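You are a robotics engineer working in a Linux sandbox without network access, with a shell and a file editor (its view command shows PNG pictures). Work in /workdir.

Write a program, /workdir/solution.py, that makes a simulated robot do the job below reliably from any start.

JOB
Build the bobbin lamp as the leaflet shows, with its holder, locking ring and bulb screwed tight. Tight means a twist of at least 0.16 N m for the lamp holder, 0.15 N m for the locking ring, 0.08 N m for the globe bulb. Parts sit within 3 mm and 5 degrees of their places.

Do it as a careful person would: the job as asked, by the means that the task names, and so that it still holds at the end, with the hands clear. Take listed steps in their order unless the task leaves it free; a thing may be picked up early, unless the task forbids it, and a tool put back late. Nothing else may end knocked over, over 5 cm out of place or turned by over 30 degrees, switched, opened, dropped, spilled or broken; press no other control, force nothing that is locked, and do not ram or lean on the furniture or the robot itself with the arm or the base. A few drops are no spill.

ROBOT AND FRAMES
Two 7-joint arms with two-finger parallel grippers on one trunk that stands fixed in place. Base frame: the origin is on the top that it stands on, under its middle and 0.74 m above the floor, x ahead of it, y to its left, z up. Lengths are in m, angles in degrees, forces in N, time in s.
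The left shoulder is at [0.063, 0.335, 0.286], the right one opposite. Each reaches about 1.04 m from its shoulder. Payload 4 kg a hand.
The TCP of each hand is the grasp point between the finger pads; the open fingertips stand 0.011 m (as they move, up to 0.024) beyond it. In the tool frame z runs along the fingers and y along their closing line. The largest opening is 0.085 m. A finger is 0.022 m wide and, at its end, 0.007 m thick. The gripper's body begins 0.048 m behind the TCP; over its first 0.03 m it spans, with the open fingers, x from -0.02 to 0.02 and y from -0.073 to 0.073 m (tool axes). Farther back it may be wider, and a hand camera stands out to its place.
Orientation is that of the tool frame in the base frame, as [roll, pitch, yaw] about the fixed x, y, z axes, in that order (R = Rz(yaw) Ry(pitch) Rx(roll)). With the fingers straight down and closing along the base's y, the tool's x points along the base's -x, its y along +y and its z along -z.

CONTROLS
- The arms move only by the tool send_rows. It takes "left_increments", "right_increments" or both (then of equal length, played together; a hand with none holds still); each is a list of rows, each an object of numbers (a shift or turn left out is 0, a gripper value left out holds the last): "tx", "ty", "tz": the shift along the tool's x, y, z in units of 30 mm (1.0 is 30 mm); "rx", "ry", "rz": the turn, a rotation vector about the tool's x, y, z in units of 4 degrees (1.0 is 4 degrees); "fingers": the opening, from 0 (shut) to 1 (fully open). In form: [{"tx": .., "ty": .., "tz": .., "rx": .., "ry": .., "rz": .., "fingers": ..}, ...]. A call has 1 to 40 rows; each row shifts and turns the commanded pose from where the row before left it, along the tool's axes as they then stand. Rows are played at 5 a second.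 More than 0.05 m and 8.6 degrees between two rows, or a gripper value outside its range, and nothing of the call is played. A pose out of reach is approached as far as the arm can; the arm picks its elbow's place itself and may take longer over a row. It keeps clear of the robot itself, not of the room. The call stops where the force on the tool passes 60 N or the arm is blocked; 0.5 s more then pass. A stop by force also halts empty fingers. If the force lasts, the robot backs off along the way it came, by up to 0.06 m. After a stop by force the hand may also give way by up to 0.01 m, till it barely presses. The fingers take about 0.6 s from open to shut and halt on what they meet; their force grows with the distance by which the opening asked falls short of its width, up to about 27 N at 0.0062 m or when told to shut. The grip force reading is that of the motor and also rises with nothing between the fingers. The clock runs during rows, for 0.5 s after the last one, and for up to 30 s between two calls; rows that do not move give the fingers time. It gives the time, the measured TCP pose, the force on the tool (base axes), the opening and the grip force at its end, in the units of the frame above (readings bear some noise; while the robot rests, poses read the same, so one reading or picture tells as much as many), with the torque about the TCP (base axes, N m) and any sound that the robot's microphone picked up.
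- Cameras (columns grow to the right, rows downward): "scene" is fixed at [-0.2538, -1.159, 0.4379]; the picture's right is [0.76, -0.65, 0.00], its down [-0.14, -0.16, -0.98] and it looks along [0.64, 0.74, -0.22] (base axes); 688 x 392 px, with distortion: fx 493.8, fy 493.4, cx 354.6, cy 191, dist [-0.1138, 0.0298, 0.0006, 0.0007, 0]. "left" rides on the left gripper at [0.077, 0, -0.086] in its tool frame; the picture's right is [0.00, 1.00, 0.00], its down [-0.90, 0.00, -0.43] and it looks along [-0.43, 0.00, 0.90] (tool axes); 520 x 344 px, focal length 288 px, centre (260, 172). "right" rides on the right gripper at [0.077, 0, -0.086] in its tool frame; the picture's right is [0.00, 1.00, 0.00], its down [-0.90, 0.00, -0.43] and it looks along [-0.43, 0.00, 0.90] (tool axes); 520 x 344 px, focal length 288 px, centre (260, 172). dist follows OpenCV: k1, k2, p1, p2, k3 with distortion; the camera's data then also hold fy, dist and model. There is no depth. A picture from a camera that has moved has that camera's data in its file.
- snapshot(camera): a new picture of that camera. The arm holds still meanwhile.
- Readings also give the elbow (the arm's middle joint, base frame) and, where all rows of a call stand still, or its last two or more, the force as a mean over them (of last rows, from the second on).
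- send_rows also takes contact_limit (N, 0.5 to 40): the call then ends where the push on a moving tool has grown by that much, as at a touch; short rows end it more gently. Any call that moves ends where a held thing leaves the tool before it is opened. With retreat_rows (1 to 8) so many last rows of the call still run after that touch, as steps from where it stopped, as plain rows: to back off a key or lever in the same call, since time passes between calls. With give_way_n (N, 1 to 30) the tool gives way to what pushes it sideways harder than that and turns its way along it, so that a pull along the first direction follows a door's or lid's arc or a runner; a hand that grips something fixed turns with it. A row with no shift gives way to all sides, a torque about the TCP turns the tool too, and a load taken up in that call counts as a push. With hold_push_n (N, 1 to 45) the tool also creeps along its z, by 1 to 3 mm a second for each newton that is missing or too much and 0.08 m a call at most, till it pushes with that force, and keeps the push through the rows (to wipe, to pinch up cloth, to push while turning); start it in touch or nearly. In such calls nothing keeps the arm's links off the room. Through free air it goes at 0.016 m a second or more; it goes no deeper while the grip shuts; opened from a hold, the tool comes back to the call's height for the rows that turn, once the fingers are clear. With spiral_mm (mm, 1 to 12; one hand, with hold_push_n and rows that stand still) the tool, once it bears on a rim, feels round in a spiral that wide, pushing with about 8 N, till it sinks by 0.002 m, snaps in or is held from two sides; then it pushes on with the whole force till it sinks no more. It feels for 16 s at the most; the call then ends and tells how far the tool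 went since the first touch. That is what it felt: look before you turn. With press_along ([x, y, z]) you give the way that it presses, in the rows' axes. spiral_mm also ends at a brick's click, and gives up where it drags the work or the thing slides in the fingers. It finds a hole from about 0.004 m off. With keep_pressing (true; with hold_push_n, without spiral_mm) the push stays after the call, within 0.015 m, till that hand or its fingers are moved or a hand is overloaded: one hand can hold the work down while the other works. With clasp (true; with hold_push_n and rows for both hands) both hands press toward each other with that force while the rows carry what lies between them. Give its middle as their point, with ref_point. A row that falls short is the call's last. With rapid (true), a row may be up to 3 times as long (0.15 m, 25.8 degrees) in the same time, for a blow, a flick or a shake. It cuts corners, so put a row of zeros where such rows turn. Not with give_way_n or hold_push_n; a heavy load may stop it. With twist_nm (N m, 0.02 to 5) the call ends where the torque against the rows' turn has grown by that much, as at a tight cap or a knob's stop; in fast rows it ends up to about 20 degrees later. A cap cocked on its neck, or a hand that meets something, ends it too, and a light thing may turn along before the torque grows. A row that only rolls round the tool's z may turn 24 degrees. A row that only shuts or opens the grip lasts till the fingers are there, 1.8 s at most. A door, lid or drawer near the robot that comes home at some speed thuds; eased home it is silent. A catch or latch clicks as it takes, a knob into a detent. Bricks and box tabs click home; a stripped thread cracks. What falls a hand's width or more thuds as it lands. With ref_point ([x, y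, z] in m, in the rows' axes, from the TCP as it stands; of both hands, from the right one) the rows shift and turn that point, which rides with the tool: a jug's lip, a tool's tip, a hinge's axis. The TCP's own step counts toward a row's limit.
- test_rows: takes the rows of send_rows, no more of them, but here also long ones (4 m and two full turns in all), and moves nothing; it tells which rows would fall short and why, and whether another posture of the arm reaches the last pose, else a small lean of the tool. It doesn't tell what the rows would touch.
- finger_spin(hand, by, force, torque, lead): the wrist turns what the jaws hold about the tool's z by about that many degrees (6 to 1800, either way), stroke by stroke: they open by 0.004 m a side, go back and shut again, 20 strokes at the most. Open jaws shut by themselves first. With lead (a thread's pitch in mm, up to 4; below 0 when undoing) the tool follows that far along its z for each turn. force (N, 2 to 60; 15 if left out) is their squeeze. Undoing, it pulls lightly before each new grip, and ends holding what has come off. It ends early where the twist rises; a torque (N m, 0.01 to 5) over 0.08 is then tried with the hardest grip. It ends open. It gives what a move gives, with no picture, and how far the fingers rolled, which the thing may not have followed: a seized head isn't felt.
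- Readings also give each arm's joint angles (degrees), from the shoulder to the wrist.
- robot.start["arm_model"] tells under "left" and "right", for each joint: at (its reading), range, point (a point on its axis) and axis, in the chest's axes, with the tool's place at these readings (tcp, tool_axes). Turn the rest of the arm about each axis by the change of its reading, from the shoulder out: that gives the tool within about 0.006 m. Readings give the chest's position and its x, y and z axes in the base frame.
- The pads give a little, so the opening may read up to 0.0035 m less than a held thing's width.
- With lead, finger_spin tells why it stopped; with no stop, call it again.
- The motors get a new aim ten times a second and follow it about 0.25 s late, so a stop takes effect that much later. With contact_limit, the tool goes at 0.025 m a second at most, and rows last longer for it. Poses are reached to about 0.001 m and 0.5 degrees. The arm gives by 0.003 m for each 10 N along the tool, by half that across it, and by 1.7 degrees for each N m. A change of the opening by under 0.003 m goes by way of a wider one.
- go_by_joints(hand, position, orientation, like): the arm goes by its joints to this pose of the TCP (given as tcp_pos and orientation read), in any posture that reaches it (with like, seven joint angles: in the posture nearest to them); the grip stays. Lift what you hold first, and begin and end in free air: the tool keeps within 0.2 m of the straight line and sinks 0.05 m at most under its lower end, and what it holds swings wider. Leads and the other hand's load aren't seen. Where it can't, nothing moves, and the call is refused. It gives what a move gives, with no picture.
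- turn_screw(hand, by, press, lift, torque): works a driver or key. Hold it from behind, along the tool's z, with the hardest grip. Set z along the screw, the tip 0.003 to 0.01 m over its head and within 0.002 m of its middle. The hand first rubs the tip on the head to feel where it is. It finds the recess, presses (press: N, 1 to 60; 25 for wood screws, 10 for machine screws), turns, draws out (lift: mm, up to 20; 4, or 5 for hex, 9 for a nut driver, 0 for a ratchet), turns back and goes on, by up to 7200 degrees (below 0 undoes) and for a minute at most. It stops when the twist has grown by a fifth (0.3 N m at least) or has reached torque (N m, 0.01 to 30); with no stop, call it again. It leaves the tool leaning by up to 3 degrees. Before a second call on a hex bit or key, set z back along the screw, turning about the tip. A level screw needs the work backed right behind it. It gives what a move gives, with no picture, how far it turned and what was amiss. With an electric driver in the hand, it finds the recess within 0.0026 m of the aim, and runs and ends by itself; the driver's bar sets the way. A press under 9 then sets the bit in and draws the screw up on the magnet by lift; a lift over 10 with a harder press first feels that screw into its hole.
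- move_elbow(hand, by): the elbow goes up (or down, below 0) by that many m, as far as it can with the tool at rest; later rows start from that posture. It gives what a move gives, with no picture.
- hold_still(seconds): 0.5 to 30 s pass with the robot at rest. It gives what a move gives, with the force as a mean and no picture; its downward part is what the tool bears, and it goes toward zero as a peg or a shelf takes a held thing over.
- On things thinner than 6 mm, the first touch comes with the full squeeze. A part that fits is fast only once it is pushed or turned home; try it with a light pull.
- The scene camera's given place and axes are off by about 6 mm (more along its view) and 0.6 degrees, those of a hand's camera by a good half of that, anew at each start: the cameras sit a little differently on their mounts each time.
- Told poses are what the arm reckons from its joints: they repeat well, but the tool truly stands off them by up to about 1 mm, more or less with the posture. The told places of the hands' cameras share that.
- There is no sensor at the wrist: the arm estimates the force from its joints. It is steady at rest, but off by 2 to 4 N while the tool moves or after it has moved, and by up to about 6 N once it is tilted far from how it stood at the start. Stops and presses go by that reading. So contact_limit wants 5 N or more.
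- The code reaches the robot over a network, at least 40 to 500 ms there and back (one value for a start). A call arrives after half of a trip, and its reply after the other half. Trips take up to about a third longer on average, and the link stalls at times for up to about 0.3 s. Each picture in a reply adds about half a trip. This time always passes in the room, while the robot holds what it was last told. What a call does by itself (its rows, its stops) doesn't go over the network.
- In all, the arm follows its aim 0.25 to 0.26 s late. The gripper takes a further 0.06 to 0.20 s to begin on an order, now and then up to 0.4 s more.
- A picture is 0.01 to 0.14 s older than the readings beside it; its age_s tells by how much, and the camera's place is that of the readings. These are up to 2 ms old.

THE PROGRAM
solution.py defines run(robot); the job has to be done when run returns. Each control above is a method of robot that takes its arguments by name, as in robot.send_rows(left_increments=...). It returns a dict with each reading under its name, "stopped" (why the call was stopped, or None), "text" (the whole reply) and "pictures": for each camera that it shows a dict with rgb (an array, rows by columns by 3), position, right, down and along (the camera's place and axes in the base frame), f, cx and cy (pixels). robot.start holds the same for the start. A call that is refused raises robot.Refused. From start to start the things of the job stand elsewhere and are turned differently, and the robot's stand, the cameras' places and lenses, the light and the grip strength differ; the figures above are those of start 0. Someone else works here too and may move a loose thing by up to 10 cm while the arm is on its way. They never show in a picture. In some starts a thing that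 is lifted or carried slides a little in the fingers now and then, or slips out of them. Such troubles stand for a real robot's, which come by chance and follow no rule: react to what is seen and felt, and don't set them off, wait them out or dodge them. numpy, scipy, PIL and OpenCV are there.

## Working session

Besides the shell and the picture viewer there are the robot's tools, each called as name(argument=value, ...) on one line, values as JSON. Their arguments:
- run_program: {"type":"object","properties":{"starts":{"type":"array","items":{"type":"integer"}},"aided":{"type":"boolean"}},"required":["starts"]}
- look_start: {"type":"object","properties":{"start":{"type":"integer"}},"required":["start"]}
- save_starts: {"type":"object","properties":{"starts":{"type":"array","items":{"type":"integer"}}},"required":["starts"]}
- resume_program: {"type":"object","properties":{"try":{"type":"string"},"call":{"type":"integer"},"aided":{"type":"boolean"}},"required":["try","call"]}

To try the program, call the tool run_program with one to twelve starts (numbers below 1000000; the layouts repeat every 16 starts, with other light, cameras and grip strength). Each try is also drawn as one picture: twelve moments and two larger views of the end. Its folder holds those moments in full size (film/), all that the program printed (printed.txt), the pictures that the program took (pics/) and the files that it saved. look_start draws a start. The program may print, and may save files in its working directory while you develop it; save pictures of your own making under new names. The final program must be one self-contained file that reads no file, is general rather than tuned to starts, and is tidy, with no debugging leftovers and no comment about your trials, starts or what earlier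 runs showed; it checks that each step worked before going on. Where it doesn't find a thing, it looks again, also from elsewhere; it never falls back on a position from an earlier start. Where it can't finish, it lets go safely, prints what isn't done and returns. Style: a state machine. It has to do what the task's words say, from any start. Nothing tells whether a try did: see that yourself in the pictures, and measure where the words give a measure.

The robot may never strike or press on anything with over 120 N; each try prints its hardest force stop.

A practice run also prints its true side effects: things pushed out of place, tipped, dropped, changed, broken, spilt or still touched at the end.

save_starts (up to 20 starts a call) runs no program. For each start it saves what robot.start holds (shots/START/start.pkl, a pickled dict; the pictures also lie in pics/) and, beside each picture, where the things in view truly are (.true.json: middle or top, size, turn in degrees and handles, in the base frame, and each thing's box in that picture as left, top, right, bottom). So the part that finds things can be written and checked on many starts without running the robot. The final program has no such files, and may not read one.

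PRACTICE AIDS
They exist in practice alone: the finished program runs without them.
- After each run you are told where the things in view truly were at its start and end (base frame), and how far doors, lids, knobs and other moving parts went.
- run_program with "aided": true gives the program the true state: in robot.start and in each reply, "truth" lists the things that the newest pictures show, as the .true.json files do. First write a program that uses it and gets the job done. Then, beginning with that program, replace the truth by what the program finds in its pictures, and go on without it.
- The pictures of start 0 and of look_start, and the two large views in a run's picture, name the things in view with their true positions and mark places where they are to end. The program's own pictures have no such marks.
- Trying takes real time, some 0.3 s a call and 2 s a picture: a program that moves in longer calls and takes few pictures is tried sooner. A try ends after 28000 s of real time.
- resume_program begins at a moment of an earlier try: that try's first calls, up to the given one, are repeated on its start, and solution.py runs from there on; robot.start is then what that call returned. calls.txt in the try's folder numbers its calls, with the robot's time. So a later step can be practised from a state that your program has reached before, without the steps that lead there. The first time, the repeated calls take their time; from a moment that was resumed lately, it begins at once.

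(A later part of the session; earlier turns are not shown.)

```bash
cd /workdir && cat dev/src/f_parts.py
```

```text
# ---------------------------------------------------------------- finding parts

@dataclass
class Part:
    """A part at a pose; the score tells how well a picture, taken from that range, bore this out."""
    kind: str
    pose: Pose
    score: float = 1.0
    range: float = 1.0

    @property
    def shape(self):
        return SHAPES[self.kind]

    @property
    def middle(self):
        return self.pose.of(self.shape.middle)

    def distance(self, other):
        return np.linalg.norm(self.middle - other.middle)

    def spacing(self, other):
        """The distance as seen from above."""
        return np.linalg.norm((self.middle - other.middle)[:2])

    def shown(self, view):
        """The share of it that is in the picture and not behind the fingers."""
        return view.shows(self.pose.of(self.shape.skin)).mean()

    def same(self, other):
        return other is not None and self.kind == other.kind and self.spacing(other) < self.shape.radius


def rim_edges(view, pose, radius, z, side, tone, reach, through=()):
    """The edges of a circle with the tone inside it (side 1) or outside (-1), as far as the outlines let it through."""
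    points, normals, _ = outline(view, pose.of(circle(radius, z)), 24 if radius < 0.01 else 48)
    bare = np.ones(len(points), bool)
    for polygon in through:
        bare &= within(polygon, view.project(points), -1)
    return [find_edges(view, points[bare], side * normals[bare], tone, reach)] if bare.any() else []


def part_edges(view, kind, pose, reach):
    """The edges of a part's outline, and those within it."""
    shape = SHAPES[kind]
    hulls = [outline(view, pose.of(piece), 48 if shape.radius < 0.05 else 120) for piece in shape.pieces]
    outer, inner = [], []
    for (points, normals, own), tone in zip(hulls, shape.tones):
        bare = np.ones(len(points), bool)
        for _, _, other in hulls:
            if other is not own:
                bare &= ~within(other, view.project(points), 1)
        if tone and bare.any():
            outer.append(find_edges(view, points[bare], normals[bare], tone, reach))
    for radius, z, facing in shape.bores:
        if facing * pose.z @ unit(view.camera.place - pose.of([0, 0, z])) > 0.35:
            inner += rim_edges(view, pose, radius, z, 1, "dim", reach)
    if shape.window:
        top, bottom = (outline(view, pose.of(circle(shape.window, z)), 1)[2] for z in (shape.top, shape.bottom))
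        for z, other in ((shape.top, bottom), (shape.bottom, top)):
            inner += rim_edges(view, pose, shape.window, z, -1, shape.tones[0], reach, [other])
        if kind == "shade":
            for radius, side in zip(HUB_RADII, (1, -1)):
                inner += rim_edges(view, pose, radius, HUB_TOP, side, "white", min(reach, 4), [top])
    return outer, inner


def fit_part(view, kind, pose, prior, reaches):
    """Moves a part's pose onto its edges in the view; prior(pose) gives what else should be near zero."""
    for reach in reaches:
        outer, inner = part_edges(view, kind, pose, reach)
        found = outer + inner

        def misses(step):
            shift = pose.nudged(step) * pose.inverse()
            return np.concatenate([edges.misses(view.project(shift.of(edges.points))) for edges in found])

        if found:
            weights = np.concatenate([edges.weights for edges in found])
            pose = pose.nudged(robust_step(misses, weights, 6, 0.6 * reach,
                                           lambda step: np.r_[prior(pose.nudged(step)), step[:3] * 50, step[3:] * 3]))
    return pose


def support(view, group):
    """The share of the visible points that have an edge where it should be, and the share that is visible."""
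    seen = np.concatenate([view.shows(edges.points) for edges in group] + [np.zeros(0, bool)])
    met = sum(edges.weights @ np.exp(-0.5 * edges.misses(view.project(edges.points)) ** 2) for edges in group)
    return met / max(1, seen.sum()), seen.mean() if seen.size else 0.0


def edge_support(view, kind, pose):
    """The support for a part's outline, the share of it that is visible, and the support for its hole, if that shows."""
    outer, inner = part_edges(view, kind, pose, 2)
    holes = [support(view, [edges])[0] for edges in inner if view.shows(edges.points).sum() > 8]
    return *support(view, outer), max(holes, default=None)


def filling(view, kind, pose):
    """How well the colour within a part's outline fits it, from 0 to 1."""
    shape = SHAPES[kind]
    body = np.zeros(view.free.shape, np.uint8)
    for piece, tone in zip(shape.pieces, shape.tones):
        if tone == shape.tones[0]:
            view.paint(body, pose.of(piece), 1)
    body = cv2.erode(body, np.ones((3, 3), np.uint8))
    for radius, z, facing in shape.bores or [(shape.window, shape.bottom, 1)]:
        if radius and facing * pose.z @ (view.camera.place - pose.place) > 0:
            view.paint(body, pose.of(circle(radius, z)), 0, 1)
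    inside = (body > 0) & (view.free > 0)
    if not inside.any():
        return 0.0
    fill = min(1, view.tone(shape.tones[0])[inside].mean() / {"shade": 0.5, "holder": 0.5, "bulb": 0.65, "cream": 0.65}.get(kind, 0.85))
    return fill * max(0.2, 1 - 20 * np.mean(view.hsv[..., 2][inside] < 0.7)) if kind == "bulb" else fill


def rate(view, kind, pose):
    """How well a part at this pose explains the picture, from 0 to 1."""
    score, visible, hole = edge_support(view, kind, pose)
    holed = {"collar": 0.4, "ring": 0.4, "bulb": 0.8}.get(kind, 0.7) if hole is None else 0.35 + 0.65 * hole
    return score * holed * filling(view, kind, pose) * min(1, visible / (0.35 if kind == "shade" else 0.6))


def confirm(view, kind, pose):
    """How well the edges alone bear out a part that is expected here and may be shaded or half hidden."""
    score, visible, hole = edge_support(view, kind, pose)
    score *= min(1, visible / 0.3)
    return score if hole is None else (score + hole) / 2


def upright_prior(place, sideways, height):
    """Holds a pose upright and, as firmly as the two spreads say, to a place."""
    return lambda pose: np.r_[(pose.place - place) / [sideways, sideways, height], pose.z[:2] / 0.002]


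def sits_at(view, kind, seat):
    """Whether the picture shows the part upright at this place."""
    pose = fit_part(view, kind, seat, upright_prior(seat.place, 0.002, 0.0005), (6, 4, 3, 2))
    outline_met = edge_support(view, kind, pose)[0]
    return np.linalg.norm(pose.place - seat.place) < 0.004 and outline_met > 0.45 and filling(view, kind, pose) > 0.2


def settle(view, bench, kind, pose, reaches):
    """Fits a part that lies on the bench, starting from a rough pose; one that starts upright stays so."""
    upright = angle(pose.z, UP) < 1
    for reach in reaches:
        place = np.r_[pose.place[:2], bench.resting(kind, pose)]
        if upright:
            prior = upright_prior(place, 1.0, 0.0005)
        else:
            prior = lambda moved: [(moved.place[2] - place[2]) / 0.002]
        pose = fit_part(view, kind, pose, prior, [reach])
    axis = UP if upright else pose.z
    if axis[2] < 0 and kind not in ("holder", "bulb"):
        axis = -axis
    if not upright and angle(axis, UP) < (0.9 if kind == "shade" else 10):
        return settle(view, bench, kind, Pose(pose.place), reaches[-2:])
    pose = Pose(pose.place, swing(UP, axis))
    score = rate(view, kind, pose) * (1.0 if upright else 0.88)
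    return Part(kind, pose, score, np.linalg.norm(pose.place - view.camera.place))


def on_ray(view, bench, kind, pixel, axis):
    """The pose of a part with this axis that rests on the bench and has its middle at this pixel."""
    axes = swing(UP, axis)
    middle = axes @ SHAPES[kind].middle
    height = 0.03
    for _ in range(3):
        pose = Pose(view.ground(pixel, height) - middle, axes)
        height = bench.resting(kind, pose) + middle[2]
    return Pose(view.ground(pixel, height) - middle, axes)


def leans(kind):
    """The directions of a part's axis from which a fit starts where it does not stand upright."""
    tilt = {"holder": 90, "bulb": 75, "shade": 6}.get(kind, 35)
    return [about_z(heading) @ about_y(tilt) @ UP for heading in range(0, 360, 120 if kind == "shade" else 45)]


def best_fit(view, bench, kind, pixel, radius):
    """The part at this pixel, upright or leaning, whichever fits better."""
    wide = int(np.clip(radius / 4, 3, 14))
    tried = []
    for axis in [UP] + leans(kind):
        tried.append(settle(view, bench, kind, on_ray(view, bench, kind, pixel, axis), (wide, wide, 3, 2)))
        if tried[0].score > 0.72:
            break
    return settle(view, bench, kind, max(tried, key=lambda part: part.score).pose, (3, 2, 2))


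def sightings(view, bench, kind, clear):
    """Fits the part to each patch of its colour that has about its size."""
    shape = SHAPES[kind]
    tried = []
    for level in (0.5, 0.9):
        mask = np.uint8(view.tone(shape.tones[0]) * clear > level)
        if kind == "shade":
            mask = cv2.morphologyEx(mask, cv2.MORPH_CLOSE, np.ones((5, 5), np.uint8))
        for patch in blobs(mask, 30):
            hull = cv2.convexHull(patch.astype(np.float32))
            pixel = np.array(cv2.minAreaRect(hull)[0])
            place = on_ray(view, bench, kind, pixel, UP).place
            radius = view.focal * shape.radius / max(0.03, view.camera.inverse().of(place)[2])
            new = all(np.linalg.norm(pixel - other) > 0.25 * radius for other in tried)
            if new and on_table(place) and 0.3 < cv2.contourArea(hull) / (np.pi * radius ** 2) < 3.2:
                tried.append(pixel)
                yield best_fit(view, bench, kind, pixel, radius)


def refit(view, bench, part):
    """A known part fitted anew from where it was."""
    wide = 14 if part.kind == "shade" else 6
    starts = [part.pose]
    if part.kind == "shade" and angle(part.pose.z, UP) < 1:
        starts.append(Pose(part.pose.place, about_y(3)))
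    best = max((settle(view, bench, part.kind, start, (wide, wide, 4, 3, 2)) for start in starts),
               key=lambda fitted: fitted.score)
    if best.distance(part) < 0.003:
        best.score = max(best.score, min(part.score, confirm(view, part.kind, best.pose) ** 2))
    return best


# How a held part may have slid or turned between the pads.
SLIDES = ([np.array([x, 0, z, 0, 0, 0]) for x, z, _ in np.vstack([circle(0.005, count=6), circle(0.011, count=12)])]
          + [np.array([0, 0, 0, 0, tilt, 0]) for tilt in (-0.35, 0.35)])


def fit_held(view, kind, guess):
    """A part in the fingers, fitted from a guess of its pose in the tool's frame."""
    shade = kind == "shade"
    spreads = (0.01, 0.002, 0.01, 0.1, 0.1, 0.1) if shade else (0.002, 0.0004, 0.001, 0.02, 0.04, 0.02)

    def prior(pose):
        held = view.hand.inverse() * pose
        return np.r_[held.place - guess.place, np.cross(guess.z, held.z)] / spreads

    pose = fit_part(view, kind, view.hand * guess, prior, (14, 14, 8, 5, 3, 2, 2) if shade else (8, 6, 4, 3, 2, 2))
    return Part(kind, view.hand.inverse() * pose, confirm(view, kind, pose))


def on_table(place):
    return 0.12 < place[0] < 1.15 and -0.42 < place[1] < 0.3


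class Stock:
    """What is known of the parts that still lie about."""
    FAIR, FAINT = 0.3, 0.12

    def __init__(self, bench):
        self.bench, self.parts = bench, []

    def update(self, view, kinds, lamp):
        """Takes in a view. A part that it should show but does not is believed in less. Returns what it showed."""
        clear = self.bench.clear_of_print(view)
        for part in lamp:
            view.paint(clear, part.pose.of(part.shape.skin), 0, 2)
        fresh = []
        for kind in sorted(kinds, key=lambda name: name != "shade"):
            fresh += [refit(view, self.bench, part) for part in self.parts if part.kind == kind and part.shown(view) > 0.25]
            borne_out = [part for part in fresh if part.score > self.FAIR]
            for new in sightings(view, self.bench, kind, clear):
                if all(part.shown(view) > 0.95 and new.score > 1.15 * part.score for part in filter(new.same, borne_out)):
                    fresh.append(new)
            for part in fresh if kind == "shade" else []:
                if part.score > self.FAIR:
                    view.paint(clear, part.pose.of(part.shape.skin), 0, 2)
        fresh = self.apart([part for part in fresh if part.score > self.FAIR and on_table(part.middle)])
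        kept = []
        for part in self.parts:
            again = next(filter(part.same, fresh), None)
            if not again:
                hidden = view.sample(clear, view.project([part.middle]))[0] < 0.5 and part.kind != "shade"
                kept.append(replace(part, score=part.score * (0.4 if part.shown(view) > 0.7 and not hidden else 1)))
            elif again.score / again.range < 0.75 * part.score / part.range and again.range > 0.3:
                fresh = [part if each is again else each for each in fresh]
        self.parts = self.apart([part for part in fresh + kept if part.score > self.FAINT])
        return [part for part in self.parts if any(map(part.same, fresh))]

    @staticmethod
    def apart(parts):
        """Of parts that would take up the same room, the best one."""
        kept = []
        for part in sorted(parts, key=lambda each: -each.score):
            if all(part.spacing(other) > 0.9 * max(part.shape.radius, other.shape.radius) for other in kept):
                kept.append(part)
        return kept

    def likeliest(self, kind, count):
        return [part for part in self.parts if part.kind == kind][:count]

    def forget(self, part):
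        self.parts = [other for other in self.parts if not other.same(part)]
```

```bash
cd /workdir && cat dev/src/c_view.py dev/src/d_bench.py dev/src/e_scene.py; cat dev/ed.py; python -m pyflakes dev/lamp.py 2>&1 | head; awk 'length>120' dev/lamp.py | wc -l; awk 'length>130' dev/lamp.py | wc -l
```

```text
# ---------------------------------------------------------------- seeing

# Each tone is a range of hue (degrees), of saturation and of brightness (the board's green channel is 1),
# and the width over which it fades out with brightness.
TONES = {
    "blue": ((190, 245), (0.22, 2), (0.1, 9), 0.2),
    "red": ((-20, 8), (0.42, 2), (0.25, 9), 0.2),
    "green": ((110, 160), (0.24, 2), (0.1, 9), 0.2),
    "pink": ((-45, 5), (0.11, 0.48), (0.55, 9), 0.2),
    "cream": (None, (-1, 0.21), (1.08, 9), 0.3),
    "brass": ((33, 65), (0.53, 2), (0.3, 9), 0.2),
    "orange": ((22, 43), (0.53, 2), (0.3, 9), 0.2),
    "white": (None, (-1, 0.15), (1.08, 9), 0.3),
    "pale": (None, (-1, 0.23), (0.72, 9), 0.2),
    "black": (None, (-1, 2), (-9, 0.62), 0.45),
    "dark": (None, (-1, 2), (-9, 0.4), 0.65),
    "dim": (None, (-1, 2), (-9, 0.7), 1.4),
    "walnut": ((0, 28), (0.2, 0.62), (-1, 0.88), 0.2),
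    "beech": ((30, 56), (0.18, 0.5), (0.65, 9), 0.2),
}
IN_SHADOW = 0.48  # how well a pale grey passes for white
BOARD_COLOUR = np.array([1.12, 1.0, 0.78])


def between(values, limits, softness):
    return np.clip(np.minimum(values - limits[0], limits[1] - values) / softness + 0.5, 0, 1)


def told_pose(picture):
    axes = np.column_stack([picture["right"], picture["down"], picture["along"]])
    return Pose(np.array(picture["position"], float), Rotation.from_matrix(axes).as_matrix())


class View:
    """A picture of the hand's camera, with the camera's pose."""

    def __init__(self, picture, hand, opening):
        self.camera = self.told = told_pose(picture)
        self.hand, self.opening = hand, opening
        self.focal, self.middle = picture["f"], np.array([picture["cx"], picture["cy"]]) - 0.5
        self.rgb = cv2.GaussianBlur(np.asarray(picture["rgb"], np.float32), (0, 0), 0.7)
        self.size = np.array(self.rgb.shape[1::-1])
        self.hsv, self.tones, self.free = None, {}, None

    def balance(self, gains):
        self.rgb = self.rgb * np.float32(gains)
        self.hsv, self.tones = cv2.cvtColor(self.rgb, cv2.COLOR_RGB2HSV), {}

    def tone(self, name):
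        """How well each pixel fits a tone, from 0 to 1."""
        if name not in self.tones:
            hue, saturation, brightness, fade = TONES[name]
            fit = between(self.hsv[..., 1], saturation, 0.08) * between(self.hsv[..., 2], brightness, fade)
            if name == "black":
                fit *= between(self.hsv[..., 1] * self.hsv[..., 2], (-1, 0.15), 0.06)
            if name in ("white", "cream"):
                fit = np.maximum(fit, IN_SHADOW * self.tone("pale"))
            if hue:
                fit *= between((self.hsv[..., 0] + 70) % 360 - 70, hue, 8)
            self.tones[name] = fit
        return self.tones[name]

    def mounted(self, mount):
        return self.told * Pose(mount[:3], turn(mount[3:]))

    def remount(self, mount, margin):
        """Corrects the camera's pose and masks the fingers, with a margin in pixels."""
        self.camera = self.mounted(mount)
        self.free = np.ones(self.rgb.shape[:2], np.float32)
        for half, corners in finger_blocks(self.opening):
            block = [(x, y, z) for x in (-half, half) for y, z in corners]
            self.paint(self.free, self.hand.of(block), 0, margin)

    def paint(self, image, points, value, margin=0):
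        """Fills the convex outline of these points."""
        hull = cv2.convexHull(np.clip(self.project(points), -4000, 4000).round().astype(np.int32))
        cv2.fillConvexPoly(image, hull, value)
        if margin:
            cv2.polylines(image, [hull], True, value, 2 * margin)

    def project(self, points, camera=None):
        camera = camera or self.camera
        local = (np.asarray(points) - camera.place) @ camera.axes
        return self.middle + self.focal * local[..., :2] / np.maximum(local[..., 2:], 0.01)

    def ground(self, pixels, height):
        """Where the rays of these pixels meet a level plane."""
        flat = (np.asarray(pixels, float) - self.middle) / self.focal
        rays = np.concatenate([flat, np.ones_like(flat[..., :1])], -1) @ self.camera.axes.T
        return self.camera.place + rays * (height - self.camera.place[2]) / np.minimum(rays[..., 2:], -0.02)

    def sample(self, image, pixels):
        pixels = np.asarray(pixels, np.float32)
        if pixels.ndim == 2:
            return self.sample(image, pixels[:, None])[:, 0]
        return cv2.remap(image, pixels[..., 0], pixels[..., 1], cv2.INTER_LINEAR)

    def shows(self, points):
        """Which of these points are in the picture and not behind the fingers."""
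        pixels = self.project(points)
        inside = np.all((pixels > 4) & (pixels < self.size - 5), axis=1)
        return inside & (self.sample(self.free, pixels) > 0.99)


@dataclass
class Edges:
    """Points on a model's edges, each with its outward normal in the picture and the edge found along it."""
    points: np.ndarray
    normals: np.ndarray
    found: np.ndarray
    weights: np.ndarray

    def misses(self, pixels):
        return np.sum((pixels - self.found) * self.normals, axis=1)


def outline(view, points, count):
    """Evenly spread points on the outline of a convex body, their normals in the picture, and that outline."""
    pixels = view.project(points).astype(np.float32)
    ring = cv2.convexHull(pixels, returnPoints=False)[:, 0]
    sides = pixels[np.roll(ring, -1)] - pixels[ring]
    lengths = np.linalg.norm(sides, axis=1) + 1e-9
    ends = np.cumsum(lengths)
    along = (np.arange(count) + 0.5) * ends[-1] / count
    side = np.searchsorted(ends, along)
    share = ((ends[side] - along) / lengths[side])[:, None]
    spread = share * points[ring[side]] + (1 - share) * points[np.roll(ring, -1)[side]]
    return spread, sides[side, ::-1] * [1, -1] / lengths[side, None], pixels[ring]


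def within(polygon, pixels, margin):
    """Which pixels lie inside a convex outline, or less than the margin outside it."""
    sides = np.roll(polygon, -1, axis=0) - polygon
    normals = sides[:, ::-1] * [1, -1] / (np.linalg.norm(sides, axis=1, keepdims=True) + 1e-9)
    return np.max(pixels @ normals.T - np.sum(polygon * normals, axis=1), axis=1) < margin


def find_edges(view, points, normals, tone, reach):
    """Looks along each normal for a step in colour, above all one where the tone ends."""
    inner = view.tone("dark" if tone == "black" else tone)
    pixels = view.project(points)
    steps = np.arange(-reach - 2, reach + 2.1, 0.5)
    lines = pixels[:, None] + steps[:, None] * normals[:, None]
    colours, likeness = view.sample(view.rgb, lines), view.sample(inner, lines)
    slope = np.linalg.norm(colours[:, 5:-3] - colours[:, 3:-5], axis=2)
    slope /= np.sqrt(np.clip((colours[:, 8:] + colours[:, :-8]).mean(axis=2) / 1.6, 0.15, 1))
    strength = slope * (0.15 + np.clip(likeness[:, :-8] - likeness[:, 8:], -0.14, 1))
    steps = steps[4:-4]
    best = 1 + np.argmax((strength * np.exp(-0.5 * (steps / reach) ** 2))[:, 1:-1], axis=1)
    before, peak, after = (strength[np.arange(len(best)), best + k] for k in (-1, 0, 1))
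    offset = steps[best] + np.clip(0.25 * (after - before) / np.maximum(2 * peak - before - after, 1e-6), -0.5, 0.5)
    contrast = slope[np.arange(len(best)), best]
    weights = np.maximum(np.minimum(peak / 0.05, 1), np.clip(contrast / 0.1 - 0.25, 0, 0.6)) * view.shows(points)
    return Edges(points, normals, pixels + offset[:, None] * normals, weights)


def robust_step(misses, weights, size, slack, prior):
    """The step that brings misses(step) (pixels) and prior(step) nearest to zero, heedless of outliers."""
    probes = np.eye(size) * 1e-5
    start, held = misses(np.zeros(size)), prior(np.zeros(size))
    slopes = np.column_stack([misses(probe) - start for probe in probes]) / 1e-5
    pulls = np.column_stack([prior(probe) - held for probe in probes]) / 1e-5
    step = np.zeros(size)
    for _ in range(5):
        trust = weights / (1 + ((start + slopes @ step) / slack) ** 2) ** 2
        weighted = slopes.T * trust
        step = -np.linalg.solve(weighted @ slopes + pulls.T @ pulls, weighted @ start + pulls.T @ held)
    return step


# ---------------------------------------------------------------- board, plinth and camera mount

BOARD_TOP = np.array([[-1, -1, 2], [1, -1, 2], [1, 1, 2], [-1, 1, 2]]) * BOARD_SIZE / 2
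PLINTH = np.vstack([circle(radius, z, 16) + [x, y, 0]
                    for x in (-0.056, 0.056) for y in (-0.056, 0.056)
                    for radius, z in ((0.004, BOARD_SIZE[2] + 0.002), (0.004, PLINTH_TOP - 0.002), (0.002, PLINTH_TOP))])
ROD = np.vstack([circle(ROD_RADIUS, PLINTH_TOP), circle(ROD_RADIUS, ROD_TOP - MM), circle(ROD_RADIUS - MM, ROD_TOP)])


def level_pose(x, y, yaw):
    return Pose(np.array([x, y, 0.0]), turn([0, 0, yaw]))


def blobs(mask, least):
    """The pixels of each connected patch of a mask, largest first."""
    mask = cv2.morphologyEx(mask.astype(np.uint8), cv2.MORPH_OPEN, np.ones((2, 2), np.uint8))
    count, labels, stats, _ = cv2.connectedComponentsWithStats(mask, connectivity=4)
    order = 1 + np.argsort(-stats[1:count, cv2.CC_STAT_AREA])
    return [np.argwhere(labels == k)[:, ::-1] for k in order if stats[k, cv2.CC_STAT_AREA] >= least]


def board_gains(view):
    """The gains that give the board its true colour, or None where little of it shows."""
    hue, saturation, brightness = cv2.split(cv2.cvtColor(view.rgb, cv2.COLOR_RGB2HSV))
    wood = (abs(hue - 42) < 14) & (abs(saturation - 0.33) < 0.14) & (brightness > 0.8 * np.median(brightness))
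    return BOARD_COLOUR / np.median(view.rgb[wood], axis=0) if wood.mean() > 0.06 else None


def rectangle(views, tone, height, size):
    """The level pose of the rectangle of this tone and size that the views show together, or None."""
    cell, corner = 0.003, np.array([0.0, -0.7])
    grid = np.stack(np.meshgrid(np.arange(430), np.arange(400)), -1) * cell + corner
    points = np.dstack([grid, np.full(grid.shape[:2], height)])
    votes = seen = 0
    for view in views:
        pixels = view.project(points)
        votes += view.sample(view.tone(tone) * view.free, pixels)
        seen += view.sample(view.free, pixels)
    mask = cv2.morphologyEx(np.uint8(votes > 0.4 * seen + 0.1), cv2.MORPH_OPEN, np.ones((5, 5), np.uint8))
    for patch in blobs(mask, 0.4 * size[0] * size[1] / cell ** 2):
        middle, (length, width), yaw = cv2.minAreaRect(np.float32(patch * cell + corner))
        if width > length:
            length, width, yaw = width, length, yaw + 90
        if abs(length - size[0]) < 0.03 and abs(width - size[1]) < 0.03:
            return level_pose(*middle, np.radians((yaw + 90) % 180 - 90))
    return None


def board_edges(view, board, reach):
    corners = board.of(BOARD_TOP)
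    sides = [np.linspace(a, b, int(np.linalg.norm(b - a) / 0.012))[1:-1] for a, b in zip(corners, np.roll(corners, -1, 0))]
    ways = np.vstack([np.gradient(view.project(side), axis=0) for side in sides])
    normals = ways[:, ::-1] * [-1, 1] / np.linalg.norm(ways, axis=1, keepdims=True)
    return find_edges(view, np.vstack(sides), normals, "beech", reach)


def plinth_edges(view, plinth, reach):
    points, normals, _ = outline(view, plinth.of(PLINTH), 90)
    return find_edges(view, points, normals, "walnut", reach)


def rod_edges(view, plinth, reach):
    points, normals, _ = outline(view, plinth.of(ROD), 90)
    return find_edges(view, points, normals, "brass", reach)


def calibrate(views, board, plinth):
    """Fits the camera's mount together with board and plinth. Returns them and the share of edges that fit."""
    mount = np.zeros(6)
    stiffness = 0.5 / np.array([0.003, 0.003, 0.006, 0.007, 0.007, 0.007])
    for reach in (12, 8, 5, 3, 2, 2):
        found = []
        for view in views:
            view.remount(mount, reach + 2)
            found += [(view, 0, board_edges(view, board, reach)), (view, 1, plinth_edges(view, plinth, reach))]
            if reach < 8:
                found.append((view, 1, rod_edges(view, plinth, reach)))

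        def moved(step):
            return [body.nudged(np.array([x, y, 0, 0, 0, yaw]))
                    for body, (x, y, yaw) in ((board, step[6:9]), (plinth, step[9:]))]

        def misses(step):
            shifts = [new * old.inverse() for new, old in zip(moved(step), (board, plinth))]
            return np.concatenate([edges.misses(view.project(shifts[k].of(edges.points), view.mounted(mount + step[:6])))
                                   for view, k, edges in found])

        weights = np.concatenate([edges.weights for _, _, edges in found])
        step = robust_step(misses, weights, 12, reach * 0.6, lambda s: np.r_[(mount + s[:6]) * stiffness, s[6:]])
        share = np.average(abs(misses(step)) < 1, weights=weights)
        mount, (board, plinth) = mount + step[:6], moved(step)
    return mount, board, plinth, share


# ---------------------------------------------------------------- the bench as a height map

# What is fixed on the board, in its own frame: x, y, radius and the height of the top, in mm.
FITTINGS = ([(x, y, 4, 21) for x in (-310, -230, -150) for y in (70, -10)]
            + [(x, -95, radius, top) for x in (-310, -250, -190, -130) for radius, top in ((9, 20), (3.5, 27))]
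            + [(130, -100, 4, 21), (205, -100, 12.5, 19), (135, 0, 18, 30)])
CLEATS = [box_corners((-0.07, -0.02, 0), (0.07, 0.02, 0.02)), box_corners((-0.02, -0.07, 0), (0.02, 0.07, 0.02))]
ROBOT_FEET = [((0.06, -0.33, 0), 0.055, 0.2), ((0, 0, 0), 0.06, 0.45)]
LEAFLET_WIDTH, LEAFLET_DEPTH, LEAFLET_TOP = 0.42, 0.135, 0.265


class Relief:
    """The height of what stands on the table, in cells of a millimetre."""
    CORNER, CELLS = np.array([-0.1, -0.7]), (1200, 1400)

    def __init__(self, heights=None):
        self.heights = np.zeros(self.CELLS, np.float32) if heights is None else heights.copy()

    def add(self, points, margin=0.0, top=None):
        """Raises the convex footprint of these points, widened by the margin, to their top."""
        cells = np.round((points[:, :2] - self.CORNER) / MM).astype(np.int32)
        grow = int(round(margin / MM))
        low = np.maximum(cells.min(axis=0) - grow, 0)
        high = np.maximum(cells.max(axis=0) + grow + 1, 0)
        window = self.heights[low[1]:high[1], low[0]:high[0]]
        if window.size:
            patch, hull = np.zeros(window.shape, np.uint8), cv2.convexHull(cells - low)
            cv2.fillConvexPoly(patch, hull, 1)
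            cv2.polylines(patch, [hull], True, 1, max(1, 2 * grow))
            np.maximum(window, patch * np.float32(points[:, 2].max() if top is None else top), out=window)

    def at(self, points):
        cells = np.round((np.asarray(points)[..., :2] - self.CORNER) / MM).astype(int)
        return self.heights[np.clip(cells[..., 1], 0, self.CELLS[0] - 1), np.clip(cells[..., 0], 0, self.CELLS[1] - 1)]

    def gap(self, points):
        """How far these points could go down before one of them touches."""
        return np.min(points[..., 2] - self.at(points), axis=-1)


def find_leaflet(views):
    """The corners of the leaning leaflet, from the line where its paper meets the table, or None."""
    border = []
    for view in views:
        paper = cv2.morphologyEx(np.uint8(view.tone("white") > 0.5), cv2.MORPH_CLOSE, np.ones((5, 5), np.uint8))
        for line in cv2.findContours(paper, cv2.RETR_EXTERNAL, cv2.CHAIN_APPROX_NONE)[0]:
            if cv2.contourArea(line) > 1500:
                points = view.ground(line[:, 0], 0.0)
                border.append(points[view.shows(points) & (points[:, 0] > 0.15) & (points[:, 1] > -0.1)])
    border = np.vstack(border + [np.zeros((0, 3))])
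    if len(border) < 100:
        return None
    best = []
    for yaw in np.arange(-45, 45, 0.5):
        local = border @ about_z(yaw)
        for share in (3, 10, 20):
            near = local[abs(local[:, 1] - np.percentile(local[:, 1], share)) < 0.003]
            if len(near) > len(best):
                best, axes = near, about_z(yaw)
    (first, last), foot = np.percentile(best[:, 0], [0.5, 99.5]), np.median(best[:, 1])
    unseen = max(0.0, LEAFLET_WIDTH - (last - first))
    return np.array([(x, foot + back, top) for x in (first - unseen, last + unseen)
                     for back, top in ((0, 0), (LEAFLET_DEPTH, LEAFLET_TOP))]) @ axes.T


class Bench:
    """Board, plinth and leaflet as they were found."""

    def __init__(self, board, plinth, leaflet):
        self.board, self.plinth, self.leaflet = board, plinth, leaflet
        self.ground = self.relief(0.0, pegs=False)
        self.widened = {}

    def obstacles(self, margin):
        """All that stands fixed, widened by the margin."""
        if margin not in self.widened:
            relief = self.widened[margin] = self.relief(margin)
            for foot, radius, top in ROBOT_FEET:
                relief.add(circle(radius, top) + foot, margin)
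            if self.leaflet is not None:
                feet, tops = self.leaflet[0::2], self.leaflet[1::2]
                for share in np.linspace(0, 1, 60):
                    behind = np.vstack([feet + share * (tops - feet), 2 * tops - feet])
                    relief.add(behind, margin + 0.004, share * LEAFLET_TOP + 0.008)
        return self.widened[margin]

    def relief(self, margin, pegs=True):
        relief = Relief()
        relief.add(self.board.of(BOARD_TOP), margin)
        for x, y, radius, top in np.array(FITTINGS) * MM:
            if pegs or radius > 0.005:
                relief.add(self.board.of(circle(radius, top, 16) + [x, y, 0]), margin)
        for body in CLEATS + [PLINTH]:
            relief.add(self.plinth.of(body), margin)
        return relief

    def resting(self, kind, pose):
        """The height of a part that rests on the bench at this place and lean."""
        shape = SHAPES[kind]
        sole = np.vstack([shape.skin * [share, share, 1] for share in ((0.85, 0.55) if kind == "spacer" else (0.9,))])
        return pose.place[2] - self.ground.gap(pose.of(sole))

    def clear_of_print(self, view):
        """The part of a view in which neither the fingers nor the leaflet's pictures could pass for a part."""
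        mask = view.free.copy()
        if self.leaflet is not None:
            sheet = np.vstack([np.linspace(*self.leaflet[k:k + 2], 30) for k in (0, 2)])
            ahead = sheet[view.camera.inverse().of(sheet)[:, 2] > 0.03]
            if len(ahead):
                view.paint(mask, ahead, 0, 2)
        return mask
def sub(name, old, new, count=1):
    import glob
    p=glob.glob('/workdir/dev/src/%s*.py'%name)[0]; s=open(p).read()
    assert s.count(old)>=1, 'not found: '+old[:60]
    assert count!=1 or s.count(old)==1, 'many: '+old[:60]
    open(p,'w').write(s.replace(old,new))
def between(name, first, after, new):
    import glob
    p=glob.glob('/workdir/dev/src/%s*.py'%name)[0]; s=open(p).read()
    i=s.index(first); j=s.index(after,i+1) if after else len(s)
    open(p,'w').write(s[:i]+new+s[j:])
python3.13: No module named pyflakes
25
2
```

```bash
cd /workdir && ls; ls runs 2>/dev/null | tail -40; grep -rl "slipped" --include=log.txt . | head -30
```

```text
dev
pics
runs
shots
solution.py
start0
017_start29
018_start17
018_start22
018_start25
018_start34
019_start17
020_start16
020_start17
020_start19
020_start22
021_start16
021_start17
021_start19
021_start22
022_start16
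022_start18
022_start19
022_start20
022_start21
022_start22
022_start23
022_start24
022_start25
022_start26
022_start27
022_start29
023_start25
024_start25
025_start20
025_start25
025_start26
025_start28
025_start30
025_start31
025_start38
025_start44
025_start45
025_start46
025_start47
025_start5
./runs/025_start30/log.txt
./runs/025_start47/log.txt
```

```bash
cd /workdir && for s in 30 47; do grep -n -B12 -A22 "slipped" runs/025_start$s/log.txt | cut -c1-260; echo ======; done
```

```text
12-   47    #21 seen False (310,-125,22) s0.68 err(-1.0,0.8,-0.3) tilt 0/0
13-   49 APPROACH blue #22 
14-   49    plan a30 roll1 held(6.0,0.0,14.1) way(0.0,0.0,1.0)
15-   53    #24 seen True (309,-129,22) s0.79 err(-1.9,-0.4,-0.4) tilt 0/0
16-   53 CLOSE_IN blue #24 
17-   55    #26 seen True (309,-130,22) s0.73 err(-2.3,-0.6,0.4) tilt 0/0
18-   55    plan a30 roll1 held(0.0,0.0,16.6) way(0.0,0.0,1.0)
19-   59 GRASP blue #27 
20-   61    shut w53.8 off (0.6,0.3,0.2)
21-   64    #31 send_rows (313.8,-124.2,148.5) F (-1.6,0.2,-0.4) w0.0 q (41,36,2,96,-0,78,2) stopped in row 5: the held thing left the tool 
22-   64 RECOVER blue #31 
23-   64    open at (-272.3,19.8,133.8) F (-1.6,0.2,-0.4)
24:   66   !! FAILED it slipped out of the fingers
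25-   67 SEARCH blue #33 
26-   70 CHOOSE blue #35 
27-   70 APPROACH blue #35 
28-   70    plan a30 roll-9 held(0.0,0.0,16.6) way(0.0,0.0,1.0)
29-   76    #37 seen True (307,-128,22) s0.83 err(-2.1,-0.1,-0.3) tilt 0/0
30-   76 CLOSE_IN blue #37 
31-   76    plan a30 roll-9 held(6.0,0.0,14.1) way(0.0,0.0,1.0)
32-   78    #39 seen True (307,-128,23) s0.76 err(-2.4,-0.3,0.5) tilt 0/0
33-   78    plan a30 roll-9 held(3.0,0.0,14.1) way(0.0,0.0,1.0)
34-   82 GRASP blue #40 
35-   84    shut w54.1 off (0.1,-0.9,0.6)
36-   86 CARRY blue #44 
37-   90    #46 load True s0.92 (4.2,0.8,14.2) a30 err(-1.5,1.5,1.1) tilt 0/0 w54.1
38-   90    post (579.3,-149.6) err(-0.7,1.4)
39-   90 INSERT blue #46 q3=18
40-   92    #48 bring (0.0,0.5,-1.2) to 207.0 F (-0.2,0.4,-1.5)
41-   95    #49 bring (0.6,-1.2,0.7) to 199.0 F (-0.8,-3.9,0.0)
42-  101    open at (0.3,-1.1,89.4) F (-1.1,-1.7,1.6)
43-  102 CHECK blue #51 q3=18
44-  104    #53 sits True (-0.7,0.3,0.4) o0.72 v0.62 f1.00
45-  104 CHOOSE spacer #53 q3=18
46-  104 APPROACH spacer #53 q3=18
======
41-  111    #54 sits True (-0.4,0.4,-0.1) o0.73 v1.00 f0.69
42-  111 CHOOSE cream #54 q3=24
43-  111 APPROACH cream #54 q3=24
44-  111    plan a10 roll-12 held(0.0,0.0,14.9) way(0.0,0.0,1.0)
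45-  116    #56 seen True (225,-117,22) s0.73 err(0.1,0.4,0.4) tilt 0/0
46-  116 CLOSE_IN cream #56 q3=14
47-  119    #58 seen True (225,-116,23) s0.65 err(0.2,1.0,0.9) tilt 0/0
48-  122 GRASP cream #59 q3=9
49-  124    shut w49.5 off (0.6,0.5,0.4)
50-  128    #63 send_rows (227.9,-114.7,150.3) F (-0.7,1.3,-0.5) w0.0 q (61,16,14,123,-7,52,-3) stopped in row 6: the held thing left the tool 
51-  128 RECOVER cream #63 q3=14
52-  128    open at (-354.2,34.9,135.3) F (-0.7,1.3,-0.5)
53:  130   !! FAILED it slipped out of the fingers
54-  131 SEARCH cream #65 q3=14
55-  133 CHOOSE cream #67 q3=12
56-  133 APPROACH cream #67 q3=12
57-  133    plan a10 roll-0 held(0.0,0.0,14.9) way(0.0,0.0,1.0)
58-  138    #69 seen True (233,-123,22) s0.73 err(-0.6,0.2,0.4) tilt 0/0
59-  138 CLOSE_IN cream #69 q3=16
60-  140    #71 seen True (234,-122,23) s0.64 err(-0.2,0.5,1.0) tilt 0/0
61-  144 GRASP cream #72 q3=10
62-  146    shut w50.1 off (-0.2,0.7,0.8)
63-  149 CARRY cream #76 q3=16
64-  153    #78 load True s0.68 (0.1,0.2,15.0) a9 err(0.1,0.1,0.7) tilt 2/2 w50.1
65-  153    post (580.4,-150.9) err(0.4,0.1)
66-  153 INSERT cream #78 q3=26
67-  156    #80 bring (-0.9,0.7,-0.0) to 207.0 F (-0.1,-0.1,1.4)
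68-  159    #81 bring (1.0,-0.7,-0.1) to 199.0 F (0.6,1.6,0.7)
69-  163    open at (1.4,-0.1,133.9) F (1.9,2.2,2.5)
70-  164 CHECK cream #83 q3=26
71-  166    #85 sits True (0.4,-0.1,0.4) o0.80 v1.00 f1.00
72-  166 CHOOSE spacer #85 q3=26
73-  166 APPROACH spacer #85 q3=26
74-  166    plan a-0 roll1 held(0.0,0.0,19.4) way(0.0,0.0,1.0)
75-  170    #87 seen True (390,-276,24) s0.84 err(-0.1,0.0,-0.1) tilt 0/0
======
```

```bash
cd /workdir && cat dev/exp_top.py | head -40; cat dev/odd.py; cat dev/vw.py; nproc; ls runs/025_start30; sed -n 1,60p runs/025_start30/printed.txt
```

```text
import numpy as np, cv2, time, pickle
from scipy.spatial.transform import Rotation as Rot
np.set_printoptions(precision=4,suppress=True,linewidth=160)
def rpy(o): return Rot.from_euler('xyz',o,degrees=True).as_matrix()
def torpy(R): return Rot.from_matrix(R).as_euler('xyz',degrees=True).tolist()
def Rz(a):
    c,s=np.cos(np.radians(a)),np.sin(np.radians(a));return np.array([[c,-s,0],[s,c,0],[0,0,1.]])
def Ry(a):
    c,s=np.cos(np.radians(a)),np.sin(np.radians(a));return np.array([[c,0,s],[0,1.,0],[-s,0,c]])
DOWN=np.diag([-1.,1,-1]);UP=np.array([0,0,1.])
def ori(head,tilt=0): return Rz(head)@Ry(-tilt)@DOWN   # tilt>0: fingers point along the heading, camera goes low
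CAMP=np.array([0.077,0,-0.087]); 
_al=np.array([-0.43,0,0.903]);_al/=np.linalg.norm(_al)
CAMR=np.column_stack([[0,1,0],np.cross(_al,[0,1,0]),_al])
SH=np.array([0.06,-0.33,0.2858]);L1,L2,L3=0.4207,0.3143,0.3095
def wrap(a): return (a+180)%360-180
def ik(p,R,q3=0):
    w=np.array(p)-L3*R[:,2]-SH
    c=(w@w-L1*L1-L2*L2)/(2*L1*L2)
    if abs(c)>1: return []
    q4=np.degrees(np.arccos(c))
    v=Rz(-q3)@(np.array([0,0,L1])+Ry(q4)@np.array([0,0,L2]))
    r=np.hypot(v[0],v[2])
    if abs(w[2])>r: return []
    q2=np.degrees(np.arccos(w[2]/r)-np.arctan2(v[0],v[2]))
    u=Ry(q2)@v
    q1=wrap(np.degrees(np.arctan2(w[1],w[0])-np.arctan2(u[1],u[0])))
    M=(Rz(q1)@Ry(q2)@Rz(-q3)@Ry(q4)).T@R@Rz(180)
    b=np.degrees(np.arccos(np.clip(M[2,2],-1,1)));a=np.degrees(np.arctan2(M[1,2],M[0,2]));g=np.degrees(np.arctan2(M[2,1],-M[2,0]))
    return [np.array([q1,q2,q3,q4,wrap(-a),b,wrap(-g)]),np.array([q1,q2,q3,q4,wrap(180-a),-b,wrap(180-g)])]
def posture(p,R):
    best=None
    for q3 in (0,20,-20,40,-40,60):
        for q in ik(p,R,q3):
            if not(12<q[3]<142 and abs(q[5])<113 and abs(q[6])<168 and abs(q[4])<168): continue
            cost=abs(q3)+0.5*abs(q[4])+max(0,20-abs(q[5]))*3
            if best is None or cost<best[0]: best=(cost,q)
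    return None if best is None else best[1]
def lookpose(tgt,head,elev,d):
    R=ori(head,90-elev-25.46)
# anomalies per run
import sys,re,glob
for f in sorted(sum([glob.glob('/workdir/runs/%s*/log.txt'%a.replace(':','_start')) for a in sys.argv[1:]],[])):
    o=[];kind='';st='';rolled=[];sp=0;mins=1;minl=1;last=None;worst=0
    for l in open(f):
        m=re.match(r' *\d+ ([A-Z_]+) (\w*) #(\d+)',l)
        if m:
            prev=st;st,kind,n=m.groups()
            if st in('SEARCH','SET_DOWN','RECOVER','GIVE_UP') or (st=='APPROACH' and prev!='CHOOSE') or (st=='CARRY' and prev!='GRASP'): o.append('%s<%s:%s#%s'%(st.lower(),prev.lower(),kind[:3],n))
        if 'FAILED' in l: o.append('!'+l.split('FAILED')[1].strip())
        if 'heard' in l: o.append(re.search(r'heard: \w+',l).group(0)+':'+kind[:3])
        if 'out of reach' in l and 'move_elbow' not in l: o.append('reach:'+kind[:3])
        if 'REFUSED' in l or 'Traceback' in l or 'sits False' in l or 'load False' in l: o.append(l.strip()[:50])
        if 'rolled' in l: rolled.append(re.search(r'rolled: (\S+?)\.',l).group(1))
        if 'first touch' in l: sp+=1
        if 'sits True' in l: mins=min(mins,float(re.search(r' o([\d.]+)',l).group(1)))
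        if 'load True' in l: minl=min(minl,float(re.search(r' s([\d.]+)',l).group(1)))
    print(f.split('/')[-2].split('start')[1],'roll',','.join(rolled),'spirals',sp,'minsit',mins,'minload',minl,'|',' '.join(o))
from tl import *
import pickle
def load(run):
    return pickle.load(open(glob.glob('/workdir/runs/%s*/views.pkl'%run.replace(':','_start'))[0],'rb'))
def view(e,es=None):
    v=View(e['pic'],Pose(*e['hand']),e['opening']);v.balance(e['gains'])
    v.remount(e['mount'] if e['bench'] or not es else es[-1]['mount'],3);return v
def bench(e):
    b=e['bench'];return Bench(Pose(b[0],b[1]),Pose(b[2],b[3]),b[4])
def job(e):
    J=Job.__new__(Job);J.bench=bench(e);J.lamp=[Part(k,Pose(p)) for k,p in e['lamp']];J.todo=STEPS[len(J.lamp)-1:]
    J.load=e['load'] and Part(e['load'][0],Pose(*e['load'][1:]));J.target=e['target'] and Part(e['target'][0],Pose(*e['target'][1:]));return J
def draw(im,v,kind,pose,sc,found=True):
    o,i=part_edges(v,kind,pose,2)
    for ed in o+i:
        ok=v.shows(ed.points);dots(im,v.project(ed.points)[ok],(255,0,255),sc,1)
        if found:dots(im,ed.found[ed.weights>.3],(0,255,0),sc,.8)
    return 'o%.2f v%.2f i%s'%(*support(v,o),','.join('%.2f'%support(v,[x])[0] for x in i))
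def crop(im,px,sc,w,txt):
    cr=cv2.getRectSubPix(im,(w,w),tuple(np.clip(px*sc,w/2,np.array(im.shape[1::-1])-w/2)))
    for k,l in enumerate(txt.split('\n')):cv2.putText(cr,l,(2,13+14*k),0,.45,(0,0,0),3);cv2.putText(cr,l,(2,13+14*k),0,.45,(255,255,255),1)
    return cr
if __name__=='__main__':
    ims=[];sc=float(os.environ.get('SC',2.5)) if (os:=__import__('os')) else 0;W=int(os.environ.get('W',400))
    for arg in sys.argv[1:]:
        run,ns=arg.split('/');es=load(run)
        for e in es:
            if str(e['n']) not in ns.split(',') and e['state'] not in ns.split(','):continue
            v=view(e,es);im=show(v,sc);J=job(e);txt='%s #%d %s %s\n'%(run,e['n'],e['state'],e['kind']);px=v.middle
            if J.load:
                J.fit_load(v);P=v.hand*J.load.pose;txt+=draw(im,v,J.load.kind,P,sc)+' s%.2f\n'%confirm(v,J.load.kind,P)
                J.fit_post(v);txt+=draw(im,v,J.post.kind,J.post.pose,sc);px=(v.project(P.place)+v.project(J.post.pose.place))/2
            elif e['state']=='check':
                P=Pose(J.on_post(J.step.seat));txt+=draw(im,v,J.step.kind,P,sc);px=v.project(P.place)
            elif J.target:
                t=refit(v,J.bench,J.target);txt+=draw(im,v,t.kind,t.pose,sc)+' s%.2f'%t.score;px=v.project(t.pose.place)
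            ims.append(crop(im,px,sc,W,txt) if W else crop(im,px,sc,1,'') if 0 else im)
    mont(ims[:20],int(os.environ.get('N',5)),1)
2
calls.txt
film
film.png
log.txt
pics
printed.txt
solution.py
views.pkl
blue bobbin: it slipped out of the fingers
The lamp is built.
```

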